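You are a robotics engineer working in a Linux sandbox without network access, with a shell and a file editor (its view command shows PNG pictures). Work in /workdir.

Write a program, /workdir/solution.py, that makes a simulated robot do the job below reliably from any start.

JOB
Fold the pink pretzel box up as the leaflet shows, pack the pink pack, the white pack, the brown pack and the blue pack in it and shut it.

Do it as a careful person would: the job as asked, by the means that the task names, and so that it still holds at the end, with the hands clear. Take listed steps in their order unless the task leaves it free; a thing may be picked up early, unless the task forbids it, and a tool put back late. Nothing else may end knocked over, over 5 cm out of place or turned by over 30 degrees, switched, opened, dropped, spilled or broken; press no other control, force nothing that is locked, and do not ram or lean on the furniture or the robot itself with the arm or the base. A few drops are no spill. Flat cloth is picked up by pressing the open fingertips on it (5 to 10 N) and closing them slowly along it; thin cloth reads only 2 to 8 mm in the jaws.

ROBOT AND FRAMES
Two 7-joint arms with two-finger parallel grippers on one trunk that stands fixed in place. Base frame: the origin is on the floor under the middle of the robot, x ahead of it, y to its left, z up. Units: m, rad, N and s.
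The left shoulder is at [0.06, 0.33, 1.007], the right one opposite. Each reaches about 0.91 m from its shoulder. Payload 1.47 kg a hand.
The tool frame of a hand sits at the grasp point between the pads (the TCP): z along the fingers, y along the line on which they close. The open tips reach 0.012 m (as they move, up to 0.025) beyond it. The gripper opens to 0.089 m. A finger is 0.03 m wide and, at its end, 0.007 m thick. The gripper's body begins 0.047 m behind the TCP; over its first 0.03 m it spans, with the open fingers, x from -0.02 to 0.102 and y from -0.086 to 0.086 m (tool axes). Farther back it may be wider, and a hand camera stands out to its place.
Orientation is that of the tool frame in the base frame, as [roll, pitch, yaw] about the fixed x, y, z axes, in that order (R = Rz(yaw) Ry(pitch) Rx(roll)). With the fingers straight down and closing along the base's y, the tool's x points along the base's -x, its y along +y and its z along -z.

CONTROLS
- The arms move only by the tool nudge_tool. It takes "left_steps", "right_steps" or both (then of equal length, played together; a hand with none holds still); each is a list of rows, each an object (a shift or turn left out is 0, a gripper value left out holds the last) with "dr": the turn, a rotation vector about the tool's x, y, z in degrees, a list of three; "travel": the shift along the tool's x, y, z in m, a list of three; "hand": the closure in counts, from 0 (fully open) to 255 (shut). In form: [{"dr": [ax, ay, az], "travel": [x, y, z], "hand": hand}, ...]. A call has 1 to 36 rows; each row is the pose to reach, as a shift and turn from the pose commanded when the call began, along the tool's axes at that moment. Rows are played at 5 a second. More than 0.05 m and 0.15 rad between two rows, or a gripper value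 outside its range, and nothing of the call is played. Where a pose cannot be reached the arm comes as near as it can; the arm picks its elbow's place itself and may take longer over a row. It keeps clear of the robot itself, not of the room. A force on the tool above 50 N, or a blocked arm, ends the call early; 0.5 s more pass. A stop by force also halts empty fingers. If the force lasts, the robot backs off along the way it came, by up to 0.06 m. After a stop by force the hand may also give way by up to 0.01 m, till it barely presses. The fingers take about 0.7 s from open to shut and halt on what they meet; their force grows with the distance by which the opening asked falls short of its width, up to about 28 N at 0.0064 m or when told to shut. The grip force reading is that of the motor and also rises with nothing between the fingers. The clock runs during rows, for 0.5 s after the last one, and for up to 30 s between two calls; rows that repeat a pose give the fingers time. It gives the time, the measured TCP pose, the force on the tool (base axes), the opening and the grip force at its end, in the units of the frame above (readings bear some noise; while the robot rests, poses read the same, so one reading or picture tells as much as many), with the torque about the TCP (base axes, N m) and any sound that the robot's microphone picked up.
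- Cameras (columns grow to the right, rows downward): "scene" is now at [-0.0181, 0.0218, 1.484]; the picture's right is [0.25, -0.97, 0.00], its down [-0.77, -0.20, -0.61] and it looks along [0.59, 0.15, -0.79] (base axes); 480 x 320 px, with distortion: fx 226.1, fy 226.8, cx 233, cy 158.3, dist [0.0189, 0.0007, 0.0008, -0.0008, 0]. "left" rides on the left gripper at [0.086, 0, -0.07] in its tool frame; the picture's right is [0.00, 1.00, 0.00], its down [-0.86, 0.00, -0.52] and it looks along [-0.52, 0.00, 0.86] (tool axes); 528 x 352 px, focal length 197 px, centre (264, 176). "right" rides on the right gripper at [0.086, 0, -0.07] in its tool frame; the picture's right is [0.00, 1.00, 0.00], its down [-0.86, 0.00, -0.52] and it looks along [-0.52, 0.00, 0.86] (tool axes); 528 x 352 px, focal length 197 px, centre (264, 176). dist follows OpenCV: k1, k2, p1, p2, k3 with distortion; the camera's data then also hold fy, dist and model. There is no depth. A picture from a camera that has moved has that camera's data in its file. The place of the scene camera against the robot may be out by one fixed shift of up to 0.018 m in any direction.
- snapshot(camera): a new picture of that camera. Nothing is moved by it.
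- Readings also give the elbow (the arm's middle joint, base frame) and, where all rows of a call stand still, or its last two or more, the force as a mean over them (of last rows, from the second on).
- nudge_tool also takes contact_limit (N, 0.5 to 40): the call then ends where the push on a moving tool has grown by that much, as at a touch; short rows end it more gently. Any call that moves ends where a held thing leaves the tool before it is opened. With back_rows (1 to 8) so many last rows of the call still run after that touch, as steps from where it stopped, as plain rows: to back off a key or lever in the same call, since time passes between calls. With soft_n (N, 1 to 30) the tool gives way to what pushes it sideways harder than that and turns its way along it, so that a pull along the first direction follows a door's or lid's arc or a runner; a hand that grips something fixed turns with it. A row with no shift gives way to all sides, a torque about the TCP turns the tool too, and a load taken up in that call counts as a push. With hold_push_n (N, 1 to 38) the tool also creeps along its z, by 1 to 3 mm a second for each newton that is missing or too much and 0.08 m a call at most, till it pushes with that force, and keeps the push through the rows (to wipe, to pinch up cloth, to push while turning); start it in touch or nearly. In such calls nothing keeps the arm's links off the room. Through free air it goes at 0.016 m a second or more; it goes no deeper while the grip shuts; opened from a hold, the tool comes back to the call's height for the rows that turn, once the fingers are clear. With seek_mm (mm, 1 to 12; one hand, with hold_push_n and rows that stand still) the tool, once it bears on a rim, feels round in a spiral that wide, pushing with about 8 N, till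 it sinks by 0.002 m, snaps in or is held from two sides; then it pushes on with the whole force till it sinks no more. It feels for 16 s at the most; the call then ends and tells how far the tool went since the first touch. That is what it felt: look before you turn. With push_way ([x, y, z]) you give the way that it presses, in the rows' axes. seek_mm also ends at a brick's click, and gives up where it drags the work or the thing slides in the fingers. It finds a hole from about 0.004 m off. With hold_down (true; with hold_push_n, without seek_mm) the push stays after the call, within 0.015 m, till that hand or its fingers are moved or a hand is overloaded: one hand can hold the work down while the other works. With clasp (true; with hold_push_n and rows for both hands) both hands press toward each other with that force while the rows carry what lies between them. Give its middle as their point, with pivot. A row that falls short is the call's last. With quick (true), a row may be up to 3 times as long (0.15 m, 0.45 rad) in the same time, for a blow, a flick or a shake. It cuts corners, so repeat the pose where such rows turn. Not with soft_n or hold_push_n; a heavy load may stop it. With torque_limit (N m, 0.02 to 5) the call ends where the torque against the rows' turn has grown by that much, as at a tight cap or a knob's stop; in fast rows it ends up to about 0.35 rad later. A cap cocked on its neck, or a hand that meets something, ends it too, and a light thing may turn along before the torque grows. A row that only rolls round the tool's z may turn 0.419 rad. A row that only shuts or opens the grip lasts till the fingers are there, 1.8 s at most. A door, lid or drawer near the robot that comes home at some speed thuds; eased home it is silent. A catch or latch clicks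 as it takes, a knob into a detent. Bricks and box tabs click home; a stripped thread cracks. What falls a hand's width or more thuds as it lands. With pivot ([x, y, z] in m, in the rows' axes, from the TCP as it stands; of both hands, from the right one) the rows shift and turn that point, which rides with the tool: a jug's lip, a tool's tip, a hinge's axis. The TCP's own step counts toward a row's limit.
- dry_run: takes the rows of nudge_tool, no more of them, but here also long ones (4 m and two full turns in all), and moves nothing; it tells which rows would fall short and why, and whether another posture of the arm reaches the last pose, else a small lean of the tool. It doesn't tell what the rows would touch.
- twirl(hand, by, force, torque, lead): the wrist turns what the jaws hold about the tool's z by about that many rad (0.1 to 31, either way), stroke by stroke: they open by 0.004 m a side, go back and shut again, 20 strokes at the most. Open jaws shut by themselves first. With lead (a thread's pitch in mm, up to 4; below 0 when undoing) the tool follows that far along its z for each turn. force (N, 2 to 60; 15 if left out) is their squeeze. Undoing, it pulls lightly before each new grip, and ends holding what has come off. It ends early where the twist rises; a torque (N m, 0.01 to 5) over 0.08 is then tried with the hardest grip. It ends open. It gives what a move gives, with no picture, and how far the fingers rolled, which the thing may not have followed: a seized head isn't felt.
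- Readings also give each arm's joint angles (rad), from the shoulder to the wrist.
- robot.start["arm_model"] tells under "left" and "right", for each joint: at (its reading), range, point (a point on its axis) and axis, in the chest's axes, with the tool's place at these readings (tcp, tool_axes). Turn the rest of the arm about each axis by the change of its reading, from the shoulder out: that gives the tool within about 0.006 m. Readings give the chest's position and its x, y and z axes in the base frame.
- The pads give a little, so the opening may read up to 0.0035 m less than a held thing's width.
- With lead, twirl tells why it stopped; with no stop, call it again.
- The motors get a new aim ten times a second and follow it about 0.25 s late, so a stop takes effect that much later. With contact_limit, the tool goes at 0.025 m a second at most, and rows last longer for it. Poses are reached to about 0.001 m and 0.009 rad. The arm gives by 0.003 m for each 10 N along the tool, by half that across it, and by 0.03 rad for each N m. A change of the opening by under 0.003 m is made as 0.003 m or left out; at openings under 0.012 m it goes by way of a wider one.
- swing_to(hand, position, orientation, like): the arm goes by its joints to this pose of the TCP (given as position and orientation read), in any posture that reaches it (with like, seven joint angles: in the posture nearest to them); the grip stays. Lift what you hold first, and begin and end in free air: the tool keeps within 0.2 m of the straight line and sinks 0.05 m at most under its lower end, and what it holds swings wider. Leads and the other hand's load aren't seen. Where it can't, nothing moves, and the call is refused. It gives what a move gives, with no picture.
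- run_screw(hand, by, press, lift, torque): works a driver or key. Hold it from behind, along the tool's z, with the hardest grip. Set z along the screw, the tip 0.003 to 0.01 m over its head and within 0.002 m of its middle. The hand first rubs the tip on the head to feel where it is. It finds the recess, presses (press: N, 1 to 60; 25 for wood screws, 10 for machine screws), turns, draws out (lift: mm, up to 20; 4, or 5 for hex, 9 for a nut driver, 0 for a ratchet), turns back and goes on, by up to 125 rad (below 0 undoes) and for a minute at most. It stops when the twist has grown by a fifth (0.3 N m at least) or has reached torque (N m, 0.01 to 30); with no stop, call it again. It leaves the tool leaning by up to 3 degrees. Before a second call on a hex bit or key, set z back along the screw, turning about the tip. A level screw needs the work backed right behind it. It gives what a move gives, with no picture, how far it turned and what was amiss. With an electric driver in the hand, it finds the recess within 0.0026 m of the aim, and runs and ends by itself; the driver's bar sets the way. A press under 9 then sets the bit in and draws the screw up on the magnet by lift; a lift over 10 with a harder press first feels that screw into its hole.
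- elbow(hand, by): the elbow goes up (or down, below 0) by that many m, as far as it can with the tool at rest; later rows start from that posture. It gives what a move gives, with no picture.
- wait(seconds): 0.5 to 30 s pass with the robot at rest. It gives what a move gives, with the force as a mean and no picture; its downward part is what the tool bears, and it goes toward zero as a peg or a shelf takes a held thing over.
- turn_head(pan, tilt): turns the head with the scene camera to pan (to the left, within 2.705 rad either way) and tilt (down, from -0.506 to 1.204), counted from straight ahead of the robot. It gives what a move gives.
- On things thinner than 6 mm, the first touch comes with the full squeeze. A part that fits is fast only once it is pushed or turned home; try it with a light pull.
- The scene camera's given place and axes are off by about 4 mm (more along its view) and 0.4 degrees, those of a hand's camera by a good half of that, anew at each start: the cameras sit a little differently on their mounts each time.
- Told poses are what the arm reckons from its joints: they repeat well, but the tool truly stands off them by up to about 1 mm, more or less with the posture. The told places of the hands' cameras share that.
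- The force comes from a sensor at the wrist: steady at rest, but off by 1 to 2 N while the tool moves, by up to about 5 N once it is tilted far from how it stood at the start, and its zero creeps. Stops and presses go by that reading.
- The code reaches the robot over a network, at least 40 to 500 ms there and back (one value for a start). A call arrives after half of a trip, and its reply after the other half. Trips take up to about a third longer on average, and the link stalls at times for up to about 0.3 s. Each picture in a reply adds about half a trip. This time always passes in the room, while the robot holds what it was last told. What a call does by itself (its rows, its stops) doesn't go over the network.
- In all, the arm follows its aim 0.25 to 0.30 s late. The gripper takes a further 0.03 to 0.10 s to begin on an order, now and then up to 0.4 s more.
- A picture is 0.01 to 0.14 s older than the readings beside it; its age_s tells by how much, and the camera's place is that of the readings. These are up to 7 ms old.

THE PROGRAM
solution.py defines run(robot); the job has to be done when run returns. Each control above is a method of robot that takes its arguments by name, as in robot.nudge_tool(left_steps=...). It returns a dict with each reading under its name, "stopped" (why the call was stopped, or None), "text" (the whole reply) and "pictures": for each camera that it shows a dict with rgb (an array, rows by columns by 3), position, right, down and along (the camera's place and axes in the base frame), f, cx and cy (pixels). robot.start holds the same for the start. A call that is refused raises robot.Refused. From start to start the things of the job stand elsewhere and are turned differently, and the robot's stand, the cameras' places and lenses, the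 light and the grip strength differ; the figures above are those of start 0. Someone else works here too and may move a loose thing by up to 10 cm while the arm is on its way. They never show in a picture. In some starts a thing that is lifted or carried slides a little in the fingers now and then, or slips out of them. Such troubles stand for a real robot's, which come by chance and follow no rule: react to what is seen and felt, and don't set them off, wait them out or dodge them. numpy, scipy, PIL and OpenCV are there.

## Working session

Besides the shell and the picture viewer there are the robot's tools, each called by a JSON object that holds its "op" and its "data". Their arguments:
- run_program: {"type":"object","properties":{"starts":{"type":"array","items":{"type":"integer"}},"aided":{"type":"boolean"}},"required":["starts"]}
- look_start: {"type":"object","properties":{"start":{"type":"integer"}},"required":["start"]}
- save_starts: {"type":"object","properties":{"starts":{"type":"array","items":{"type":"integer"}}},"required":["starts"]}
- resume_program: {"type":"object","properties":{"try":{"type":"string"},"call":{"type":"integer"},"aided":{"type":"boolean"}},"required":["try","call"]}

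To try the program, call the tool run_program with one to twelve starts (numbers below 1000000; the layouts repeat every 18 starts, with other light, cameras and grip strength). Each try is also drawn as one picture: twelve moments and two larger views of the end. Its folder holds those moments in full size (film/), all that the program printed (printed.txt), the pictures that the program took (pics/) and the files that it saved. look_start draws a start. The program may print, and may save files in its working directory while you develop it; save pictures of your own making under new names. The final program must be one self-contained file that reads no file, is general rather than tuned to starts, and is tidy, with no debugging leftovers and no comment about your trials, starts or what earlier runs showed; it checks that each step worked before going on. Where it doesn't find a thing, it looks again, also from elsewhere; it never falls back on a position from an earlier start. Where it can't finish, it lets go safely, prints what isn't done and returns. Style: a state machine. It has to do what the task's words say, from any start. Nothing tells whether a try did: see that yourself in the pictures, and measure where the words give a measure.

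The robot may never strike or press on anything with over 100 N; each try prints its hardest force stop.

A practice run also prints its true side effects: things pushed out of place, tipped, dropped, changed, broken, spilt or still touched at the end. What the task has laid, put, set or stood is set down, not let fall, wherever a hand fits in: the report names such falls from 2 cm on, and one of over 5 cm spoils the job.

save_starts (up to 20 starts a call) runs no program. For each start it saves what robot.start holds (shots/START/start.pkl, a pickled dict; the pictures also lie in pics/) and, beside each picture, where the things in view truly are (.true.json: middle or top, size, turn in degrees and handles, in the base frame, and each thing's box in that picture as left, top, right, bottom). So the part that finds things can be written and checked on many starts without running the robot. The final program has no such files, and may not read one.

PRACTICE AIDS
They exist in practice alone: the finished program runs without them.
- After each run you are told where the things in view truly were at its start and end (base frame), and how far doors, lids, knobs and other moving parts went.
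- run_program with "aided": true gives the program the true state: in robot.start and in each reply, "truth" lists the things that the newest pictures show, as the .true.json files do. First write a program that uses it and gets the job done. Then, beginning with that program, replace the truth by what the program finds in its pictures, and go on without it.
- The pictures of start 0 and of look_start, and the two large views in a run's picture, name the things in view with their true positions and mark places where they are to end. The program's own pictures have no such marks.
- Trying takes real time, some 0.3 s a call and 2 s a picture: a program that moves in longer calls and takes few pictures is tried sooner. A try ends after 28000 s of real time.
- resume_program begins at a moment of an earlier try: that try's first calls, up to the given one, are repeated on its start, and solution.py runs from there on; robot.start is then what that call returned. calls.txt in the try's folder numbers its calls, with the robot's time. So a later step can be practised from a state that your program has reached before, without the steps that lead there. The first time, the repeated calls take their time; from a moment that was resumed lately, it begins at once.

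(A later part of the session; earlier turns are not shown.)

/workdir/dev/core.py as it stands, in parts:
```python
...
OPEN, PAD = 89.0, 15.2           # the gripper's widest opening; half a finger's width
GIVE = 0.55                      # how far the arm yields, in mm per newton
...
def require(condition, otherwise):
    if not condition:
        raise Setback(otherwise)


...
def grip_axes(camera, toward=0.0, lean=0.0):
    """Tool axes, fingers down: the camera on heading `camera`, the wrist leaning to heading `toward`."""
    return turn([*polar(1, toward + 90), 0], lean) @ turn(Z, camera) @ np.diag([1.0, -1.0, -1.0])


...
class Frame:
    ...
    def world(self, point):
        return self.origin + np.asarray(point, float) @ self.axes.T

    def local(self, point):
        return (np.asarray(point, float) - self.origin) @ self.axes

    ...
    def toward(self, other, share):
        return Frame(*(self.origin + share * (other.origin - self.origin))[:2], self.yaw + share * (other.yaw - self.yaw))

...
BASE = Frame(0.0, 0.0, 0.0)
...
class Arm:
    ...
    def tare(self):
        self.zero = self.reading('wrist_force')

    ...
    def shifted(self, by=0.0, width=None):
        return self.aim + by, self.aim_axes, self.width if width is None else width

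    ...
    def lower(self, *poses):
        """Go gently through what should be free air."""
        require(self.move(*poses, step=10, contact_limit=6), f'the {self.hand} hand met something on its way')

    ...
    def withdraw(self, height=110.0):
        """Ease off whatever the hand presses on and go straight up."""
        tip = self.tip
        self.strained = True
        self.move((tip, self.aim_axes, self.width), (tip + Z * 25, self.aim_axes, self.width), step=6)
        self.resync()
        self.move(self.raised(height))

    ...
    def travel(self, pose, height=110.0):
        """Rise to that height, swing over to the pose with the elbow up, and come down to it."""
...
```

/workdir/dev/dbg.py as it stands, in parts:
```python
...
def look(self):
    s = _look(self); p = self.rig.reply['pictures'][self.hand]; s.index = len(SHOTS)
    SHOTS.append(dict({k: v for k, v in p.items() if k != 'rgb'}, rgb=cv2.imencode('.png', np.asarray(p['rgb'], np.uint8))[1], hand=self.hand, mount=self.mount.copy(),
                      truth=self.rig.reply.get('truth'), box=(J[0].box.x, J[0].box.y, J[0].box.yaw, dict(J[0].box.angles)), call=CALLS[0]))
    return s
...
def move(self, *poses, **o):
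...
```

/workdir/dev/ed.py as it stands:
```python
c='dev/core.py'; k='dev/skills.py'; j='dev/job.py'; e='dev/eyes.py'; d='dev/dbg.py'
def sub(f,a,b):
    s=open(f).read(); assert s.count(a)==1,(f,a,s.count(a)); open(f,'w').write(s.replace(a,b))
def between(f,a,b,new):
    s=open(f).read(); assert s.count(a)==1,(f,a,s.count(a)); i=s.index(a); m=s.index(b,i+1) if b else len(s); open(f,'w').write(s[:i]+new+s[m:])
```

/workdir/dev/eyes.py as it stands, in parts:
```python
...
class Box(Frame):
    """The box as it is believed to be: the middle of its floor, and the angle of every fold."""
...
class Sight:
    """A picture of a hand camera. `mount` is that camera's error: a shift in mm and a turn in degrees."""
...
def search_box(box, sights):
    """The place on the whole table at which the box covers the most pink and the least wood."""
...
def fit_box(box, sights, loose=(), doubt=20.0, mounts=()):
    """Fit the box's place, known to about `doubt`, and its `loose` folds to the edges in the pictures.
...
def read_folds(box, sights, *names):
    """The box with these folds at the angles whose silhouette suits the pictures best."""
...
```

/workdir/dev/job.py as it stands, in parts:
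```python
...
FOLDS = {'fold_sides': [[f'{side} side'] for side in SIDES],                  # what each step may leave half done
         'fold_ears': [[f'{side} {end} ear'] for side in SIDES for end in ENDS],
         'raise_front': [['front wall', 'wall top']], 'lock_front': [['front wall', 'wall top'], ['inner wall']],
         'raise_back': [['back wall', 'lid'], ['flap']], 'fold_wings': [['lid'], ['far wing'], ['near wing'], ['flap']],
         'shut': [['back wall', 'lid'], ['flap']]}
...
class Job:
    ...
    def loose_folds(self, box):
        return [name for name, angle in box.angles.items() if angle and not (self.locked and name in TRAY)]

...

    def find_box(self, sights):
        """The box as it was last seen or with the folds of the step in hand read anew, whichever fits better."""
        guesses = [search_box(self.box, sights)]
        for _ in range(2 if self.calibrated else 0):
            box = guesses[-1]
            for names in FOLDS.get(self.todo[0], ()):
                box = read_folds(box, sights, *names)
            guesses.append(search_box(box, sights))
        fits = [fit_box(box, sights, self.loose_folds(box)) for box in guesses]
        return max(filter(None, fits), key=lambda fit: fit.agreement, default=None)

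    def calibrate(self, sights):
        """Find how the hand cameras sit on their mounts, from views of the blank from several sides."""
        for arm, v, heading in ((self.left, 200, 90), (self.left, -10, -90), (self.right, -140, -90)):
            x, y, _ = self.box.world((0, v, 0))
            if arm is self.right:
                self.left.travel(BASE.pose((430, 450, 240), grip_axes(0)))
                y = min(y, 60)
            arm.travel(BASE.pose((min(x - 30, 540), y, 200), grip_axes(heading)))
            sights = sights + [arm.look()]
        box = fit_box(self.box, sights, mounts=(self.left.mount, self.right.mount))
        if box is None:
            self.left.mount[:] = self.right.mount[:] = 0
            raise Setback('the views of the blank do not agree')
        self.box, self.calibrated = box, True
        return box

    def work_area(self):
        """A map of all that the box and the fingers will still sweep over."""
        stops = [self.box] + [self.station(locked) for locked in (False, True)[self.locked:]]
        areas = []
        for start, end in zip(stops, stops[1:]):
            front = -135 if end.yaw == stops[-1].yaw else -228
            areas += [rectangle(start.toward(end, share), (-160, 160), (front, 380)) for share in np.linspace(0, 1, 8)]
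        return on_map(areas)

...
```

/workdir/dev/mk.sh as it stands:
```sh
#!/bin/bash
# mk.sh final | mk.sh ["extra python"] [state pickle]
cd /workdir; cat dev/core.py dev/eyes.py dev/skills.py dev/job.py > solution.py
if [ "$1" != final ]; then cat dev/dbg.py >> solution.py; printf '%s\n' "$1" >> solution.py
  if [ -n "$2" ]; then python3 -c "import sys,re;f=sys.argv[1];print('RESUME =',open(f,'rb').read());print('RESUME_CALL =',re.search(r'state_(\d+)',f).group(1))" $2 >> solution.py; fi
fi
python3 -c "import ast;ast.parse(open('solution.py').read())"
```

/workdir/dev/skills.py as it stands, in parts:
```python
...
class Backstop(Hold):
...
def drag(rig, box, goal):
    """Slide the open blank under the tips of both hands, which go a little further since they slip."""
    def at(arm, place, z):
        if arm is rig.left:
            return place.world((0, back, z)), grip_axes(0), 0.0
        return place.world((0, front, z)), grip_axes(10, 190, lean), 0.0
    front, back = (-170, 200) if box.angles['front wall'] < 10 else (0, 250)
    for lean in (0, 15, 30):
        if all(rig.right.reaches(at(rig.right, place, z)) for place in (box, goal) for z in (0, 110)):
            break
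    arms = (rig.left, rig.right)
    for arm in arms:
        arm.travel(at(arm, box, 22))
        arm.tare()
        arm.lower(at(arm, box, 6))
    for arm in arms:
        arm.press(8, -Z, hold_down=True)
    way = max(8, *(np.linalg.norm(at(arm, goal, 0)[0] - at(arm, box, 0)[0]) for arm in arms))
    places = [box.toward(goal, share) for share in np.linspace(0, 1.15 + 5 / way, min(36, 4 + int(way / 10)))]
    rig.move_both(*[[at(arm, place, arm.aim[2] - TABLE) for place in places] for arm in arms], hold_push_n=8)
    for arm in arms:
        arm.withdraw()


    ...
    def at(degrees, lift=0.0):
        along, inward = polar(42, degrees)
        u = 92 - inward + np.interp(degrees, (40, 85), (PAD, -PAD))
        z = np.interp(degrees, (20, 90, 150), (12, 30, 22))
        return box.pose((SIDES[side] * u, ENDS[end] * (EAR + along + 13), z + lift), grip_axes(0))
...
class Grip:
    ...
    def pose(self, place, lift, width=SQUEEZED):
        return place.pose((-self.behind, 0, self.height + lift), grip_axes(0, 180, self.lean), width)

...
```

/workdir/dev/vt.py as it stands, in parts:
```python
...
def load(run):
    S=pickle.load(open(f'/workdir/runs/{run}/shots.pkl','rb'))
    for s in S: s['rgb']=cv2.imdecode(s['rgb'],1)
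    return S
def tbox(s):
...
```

View /tmp/a.png

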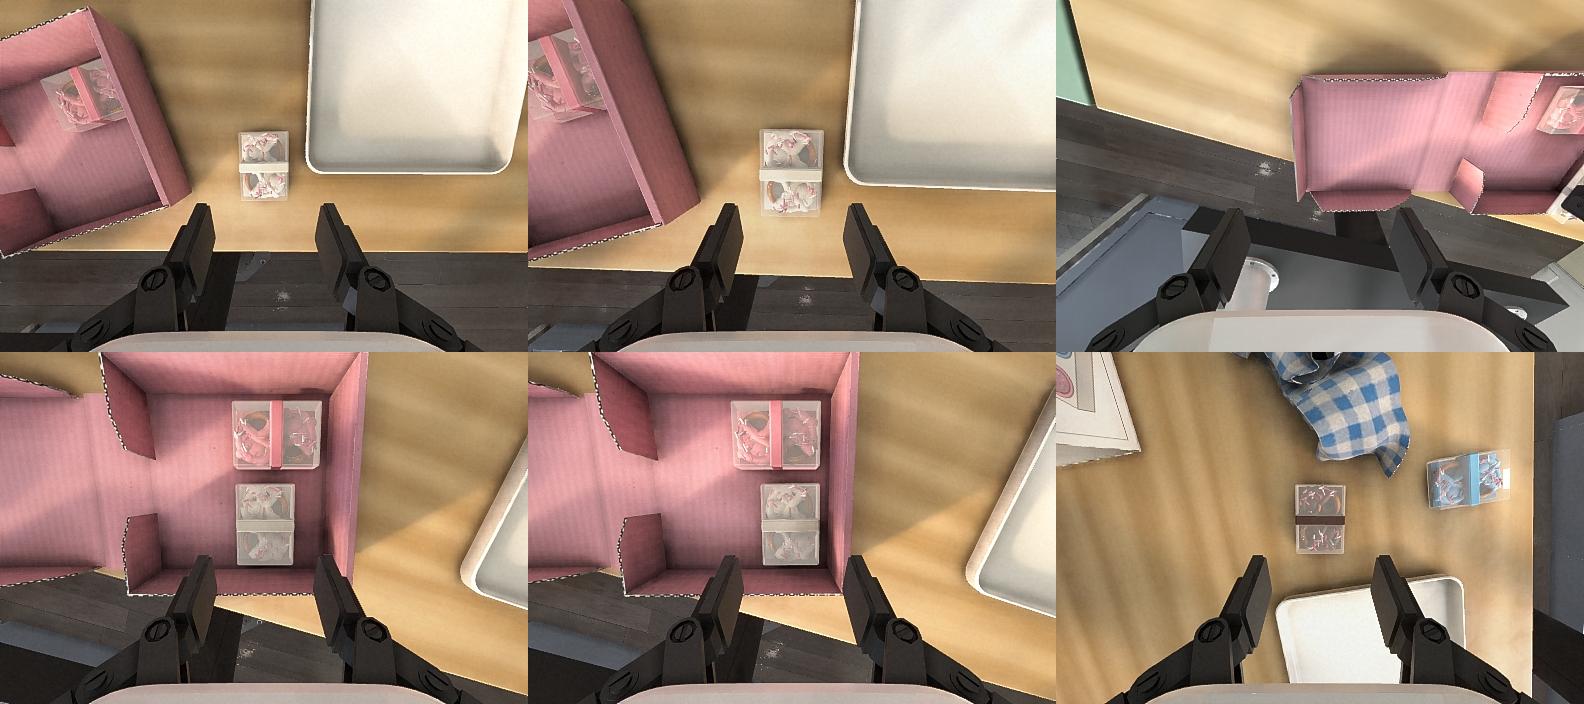

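```bash
cd /workdir && cat > /tmp/e2.py <<'EOF'
exec(open('dev/ed.py').read())
sub(c,'''        tip = self.tip
        self.strained = True
        self.move((tip, self.aim_axes, self.width), (tip + Z * 25, self.aim_axes, self.width), step=6)
''','''        self.strained, slack = True, GIVE * self.force
        self.move(self.shifted(slack), self.shifted(slack + Z * 25), step=6)
''')
sub(k,'''        arm.travel(at(arm, box, 22))
        arm.tare()
        arm.lower(at(arm, box, 6))
''','''        arm.travel(at(arm, box, 25))
        arm.tare()
        arm.lower(at(arm, box, 6 + PAD * abs(arm.aim_axes[2, 0])))
''')
between(j,"    def find_box(self, sights):","    def work_area",'''    def find_box(self, sights):
        """The box as it was last seen or with the folds of the step in hand read anew, whichever fits better."""
        guesses = [search_box(self.box, sights)]
        if not self.calibrated:
            return self.fit_with_mounts(guesses[0], sights)
        for _ in range(2):
            box = guesses[-1]
            for names in FOLDS.get(self.todo[0], ()):
                box = read_folds(box, sights, *names)
            guesses.append(search_box(box, sights))
        fits = [fit_box(box, sights, self.loose_folds(box)) for box in guesses]
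        return max(filter(None, fits), key=lambda fit: fit.agreement, default=None)

    def fit_with_mounts(self, box, sights):
        self.left.mount[:] = self.right.mount[:] = 0
        return fit_box(box, sights, mounts=(self.left.mount, self.right.mount))

    def calibrate(self, sights):
        """Find how the hand cameras sit on their mounts, from views of the blank from several sides."""
        for arm, v, heading in ((self.left, 200, 90), (self.left, -10, -90), (self.right, -140, -90)):
            x, y, _ = self.box.world((0, v, 0))
            if arm is self.right:
                self.left.travel(BASE.pose((430, 450, 240), grip_axes(0)))
                y = min(y, 60)
            arm.travel(BASE.pose((min(x - 30, 540), y, 200), grip_axes(heading)))
            sights = sights + [arm.look()]
        box = self.fit_with_mounts(self.box, sights)
        require(box, 'the views of the blank do not agree')
        self.box, self.calibrated = box, True
        return box

''')
EOF
python3 /tmp/e2.py
cat > /tmp/t3.py <<'EOF'
exec(open('/workdir/dev/vt.py').read())
import glob,os
for run in sorted(glob.glob('/workdir/runs/08[89]_start*')):
    A=load(os.path.basename(run)); m=(np.zeros(6),np.zeros(6))
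    S=[Sight(A[i],m[i]) for i in (0,1)]; g=search_box(Box(500,150,0),S); b0=fit_box(g,S); b=fit_box(g,S,mounts=m); t=tbox(A[0])
    print(run[-11:], b0 and round(b0.agreement,2), b and (round(b.agreement,2), t.local(b.origin)[:2], round(b.yaw-t.yaw,1)))
EOF
python3 /tmp/t3.py
dev/mk.sh "MAX_FAILS=3; STOP_AT=('fold_sides',)
_mb=Rig.move_both
def mb(self,l,r,**o):
    _mb(self,l,r,**o)
    for a in (self.left,self.right): log('  BOTH',a.hand,'tip',a.tip,'aim',a.aim,'F',a.force,'q',a.reading('joint angles'), self.reply['text'][-300:] if a is self.right else '')
Rig.move_both=mb" runs/089_start15/state_64_align.pkl
```

```text
088_start12 0.89 (np.float64(0.97), array([-2.23, -0.71]), np.float64(0.1))
088_start13 0.74 (np.float64(0.96), array([-0.59, -0.88]), np.float64(0.0))
/088_start8 0.97 (np.float64(0.97), array([-0.14, -2.8 ]), np.float64(-0.1))
/088_start9 0.88 (np.float64(0.97), array([ 1.48, -0.61]), np.float64(-0.1))
089_start10 0.83 (np.float64(0.93), array([ 1.49, -0.24]), np.float64(0.0))
089_start11 0.96 (np.float64(0.97), array([-1.89, -1.76]), np.float64(0.1))
089_start14 0.98 (np.float64(0.98), array([ 0.38, -1.74]), np.float64(-0.2))
089_start15 0.86 (np.float64(0.97), array([ 0.49, -0.99]), np.float64(0.1))
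089_start16 None (np.float64(0.96), array([-0.04, -2.22]), np.float64(-0.3))
089_start17 0.69 (np.float64(0.94), array([-0.41, -1.12]), np.float64(0.0))
```

{"op": "resume_program", "data": {"try": "089_start15", "call": 64, "aided": true}}

```text
start 15: the program ran to its end; ended at 160 s after 33 calls; force stops 0; side effects: none; picture: runs/090_start15/film.png
truly, at the start (base frame, m): pink pretzel box middle [0.648, 0.245, 0.741], turned 26.0 degrees; pink pack middle [0.54, 0.002, 0.75], turned 141.0 degrees; pink pretzel box inside top [0.648, 0.246, 0.742], turned 26.0 degrees; white pack middle [0.547, -0.119, 0.75], turned -14.0 degrees; brown pack middle [0.683, -0.026, 0.75], turned 79.0 degrees; blue pack middle [0.714, -0.12, 0.75], turned 91.0 degrees; pink pretzel box left back ear middle [0.5, 0.3, 0.741], turned to 0.0 degrees (shut 90.0, open 0.0); pink pretzel box left side middle [0.549, 0.197, 0.741], turned to -0.0 degrees (shut 90.0, open 0.0); pink pretzel box left lid wing middle [0.458, 0.407, 0.741], turned to 0.0 degrees (shut 90.0, open 0.0); pink pretzel box left front ear middle [0.598, 0.095, 0.741], turned to -0.0 degrees (shut 90.0, open 0.0); pink pretzel box back wall middle [0.599, 0.348, 0.741], turned to -0.0 degrees (shut 90.0, open 0.0); white tray middle [0.66, -0.29, 0.75], turned -90.0 degrees; pink pretzel box lid middle [0.551, 0.448, 0.741], turned to 0.0 degrees (shut 90.0, open 0.0); pink pretzel box front wall middle [0.698, 0.142, 0.741], turned to -0.0 degrees (shut 90.0, open 0.0); pink pretzel box wall top middle [0.711, 0.116, 0.741], turned to -0.0 degrees (shut 90.0, open 0.0)
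truly, at the end (base frame, m): pink pretzel box middle [0.536, 0.13, 0.741], turned -15.0 degrees; pink pack middle [0.495, -0.254, 0.75], turned 91.0 degrees; pink pretzel box inside top [0.536, 0.131, 0.742], turned -15.0 degrees; white pack middle [0.524, -0.48, 0.75], turned 0.0 degrees; brown pack middle [0.68, -0.48, 0.75], turned 0.0 degrees; blue pack middle [0.54, -0.62, 0.75], turned 91.0 degrees; pink pretzel box inner wall middle [0.49, -0.037, 0.741], turned to 0.0 degrees (shut 90.0, open 0.0); pink pretzel box wall top middle [0.498, -0.009, 0.741], turned to -0.0 degrees (shut 90.0, open 0.0); pink pretzel box front wall middle [0.506, 0.019, 0.741], turned to -0.0 degrees (shut 90.0, open 0.0); pink pretzel box left front ear middle [0.4, 0.049, 0.741], turned to 0.0 degrees (shut 90.0, open 0.0); pink pretzel box right front ear middle [0.612, -0.01, 0.741], turned to 0.0 degrees (shut 90.0, open 0.0); pink pretzel box lid flap middle [0.624, 0.449, 0.741], turned to 0.1 degrees (shut 90.0, open 0.0); pink pretzel box lid middle [0.596, 0.346, 0.741], turned to 0.0 degrees (shut 90.0, open 0.0); pink pretzel box right lid wing middle [0.694, 0.323, 0.741], turned to 0.7 degrees (shut 90.0, open 0.0); pink pretzel box left lid wing middle [0.499, 0.377, 0.741], turned to 0.2 degrees (shut 90.0, open 0.0); pink pretzel box left side middle [0.429, 0.159, 0.741], turned to 0.0 degrees (shut 90.0, open 0.0)
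truly, parts that move: pink pretzel box left back ear turns from 90 (shut) to 0 (open) degrees: 0 at the start, 0 to 0 on the way, 0 at the end; pink pretzel box left side turns from 90 (shut) to 0 (open) degrees: -0 at the start, -0 to -0 on the way, 0 at the end; pink pretzel box left lid wing turns from 90 (shut) to 0 (open) degrees: 0 at the start, 0 to 0.2 on the way, 0.2 at the end; pink pretzel box left front ear turns from 90 (shut) to 0 (open) degrees: -0 at the start, -0 to -0 on the way, 0 at the end; pink pretzel box back wall turns from 90 (shut) to 0 (open) degrees: -0 at the start, -0 to -0 on the way, -0 at the end; pink pretzel box lid turns from 90 (shut) to 0 (open) degrees: 0 at the start, 0 to 0 on the way, 0 at the end; pink pretzel box front wall turns from 90 (shut) to 0 (open) degrees: -0 at the start, -0 to -0 on the way, -0 at the end; pink pretzel box wall top turns from 90 (shut) to 0 (open) degrees: -0 at the start, -0.3 to -0 on the way, -0 at the end
Not done: the sides are not up, the ears are not in, the front wall is not up, the inner wall is not in its slots, the back wall is not up, the wings and the flap are not in, not every pack is in the box, the lid is not shut.
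```

```bash
cd /workdir && grep -A1 -E "BOTH|withdraw|lower" runs/090_start15/log.txt | sed -E 's/ +/ /g' | cut -c1-260 | head -30
```

```text
 #69 t111 l move<lower [ -0.5 199.7 6.1] F[0.4 0.1 0.2] w0.0 
 #70 t112 r move<travel [-469.1 -733.7 110.1] F[-0.5 0.5 -0.5] w57.5 
--
 #73 t117 r move<lower [ 0. -169.4 13.2] F[ 0.3 -0.1 0.1] w0.0 
 #74 t120 l move<press [ 0.7 199.7 0.4] F[-3.3 1.2 8.2] w0.0 
--
 BOTH left tip [591.9 295.4 740.4] aim [592. 294.7 735.9] F [-1. 3.5 7.1] q [ 0. 0.5 0. 2. -0. 0.6 0.1] 
 BOTH right tip [474.3 -34.8 748.9] aim [447.3 -45.8 744.3] F [14.7 3.1 38.9] q [ 1.5 0.5 -0.9 2.5 -0.4 -0.3 1.1] elbow: [0.1071, -0.151, 1.24]
left joints allow a turn about the tool's z of: [3.84, -3.665]
--
 #77 t130 l move<withdraw [-27. 70.7 26.1] F[0. 0.1 0.2] w0.0 
 #78 t131 l move<withdraw [-27.6 71.1 110.3] F[-0. 0.1 -0.2] w0.0 
 #79 t134 r move<withdraw [-286.9 -180.3 28.9] F[ 0.3 -0.1 0. ] w0.0 
 #80 t135 r move<withdraw [-287.1 -180.1 109.9] F[0.4 0.1 0.1] w0.0 
 #81 t136 l stand_by<align [ 10.3 290.2 165.1] F[0. 0. 0.2] w0.0 
--
 #85 t141 l move<lower [ 0.2 199.8 6.1] F[-0.2 -0.2 -0.1] w0.0 
 #86 t143 r drag<align [ 0. -169.9 109.6] F[ 0.7 0.2 -0.6] w0.0 
--
 #88 t146 r move<lower [ -0.4 -170.1 6. ] F[-0.2 -0.3 -0.2] w0.0 
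 #89 t148 l move<press [ 1.1 200.1 0.6] F[-3.6 -0.4 9.4] w0.0 
--
 BOTH left tip [597.3 322.2 740.5] aim [596.7 321.6 735.5] F [-3.5 0.4 7.5] q [-0. 0.5 0. 2. -0. 0.7 0. ] 
 BOTH right tip [484. -29.4 741.6] aim [478.7 -29.1 737.3] F [ 3. -2.2 7.1] q [ 0.6 0.5 0. 2.1 -0. 0.6 0.5] .206, -0.227, 1.245]
left joints allow a turn about the tool's z of: [3.665, -3.665]
--
 #92 t154 l move<withdraw [ 30.6 204.6 26. ] F[-0.4 -0.5 -0.2] w0.0 
 #93 t155 l move<withdraw [ 31. 204.8 110.1] F[-0.2 -0.4 -0.4] w0.0 
 #94 t157 r move<withdraw [ -29.8 -161.3 25.2] F[-0.2 -0.3 -0.3] w0.0 
 #95 t158 r move<withdraw [ -30.1 -160.9 110. ] F[-0.4 -0.4 -0.2] w0.0 
```

```bash
cd /workdir && cat > /tmp/e3.py <<'EOF'
exec(open('dev/ed.py').read())
sub(k,'''    places = [box.toward(goal, share) for share in np.linspace(0, 1.15 + 5 / way, min(36, 4 + int(way / 10)))]
''','''    last = 0.55 if lean else 1.15 + 5 / way                      # a leaning wrist must stay away from the trunk
    places = [box.toward(goal, share) for share in np.linspace(0, last, min(36, 4 + int(way / 10)))]
''')
EOF
python3 /tmp/e3.py && dev/mk.sh "MAX_FAILS=8"
```

```text
(no output)
```

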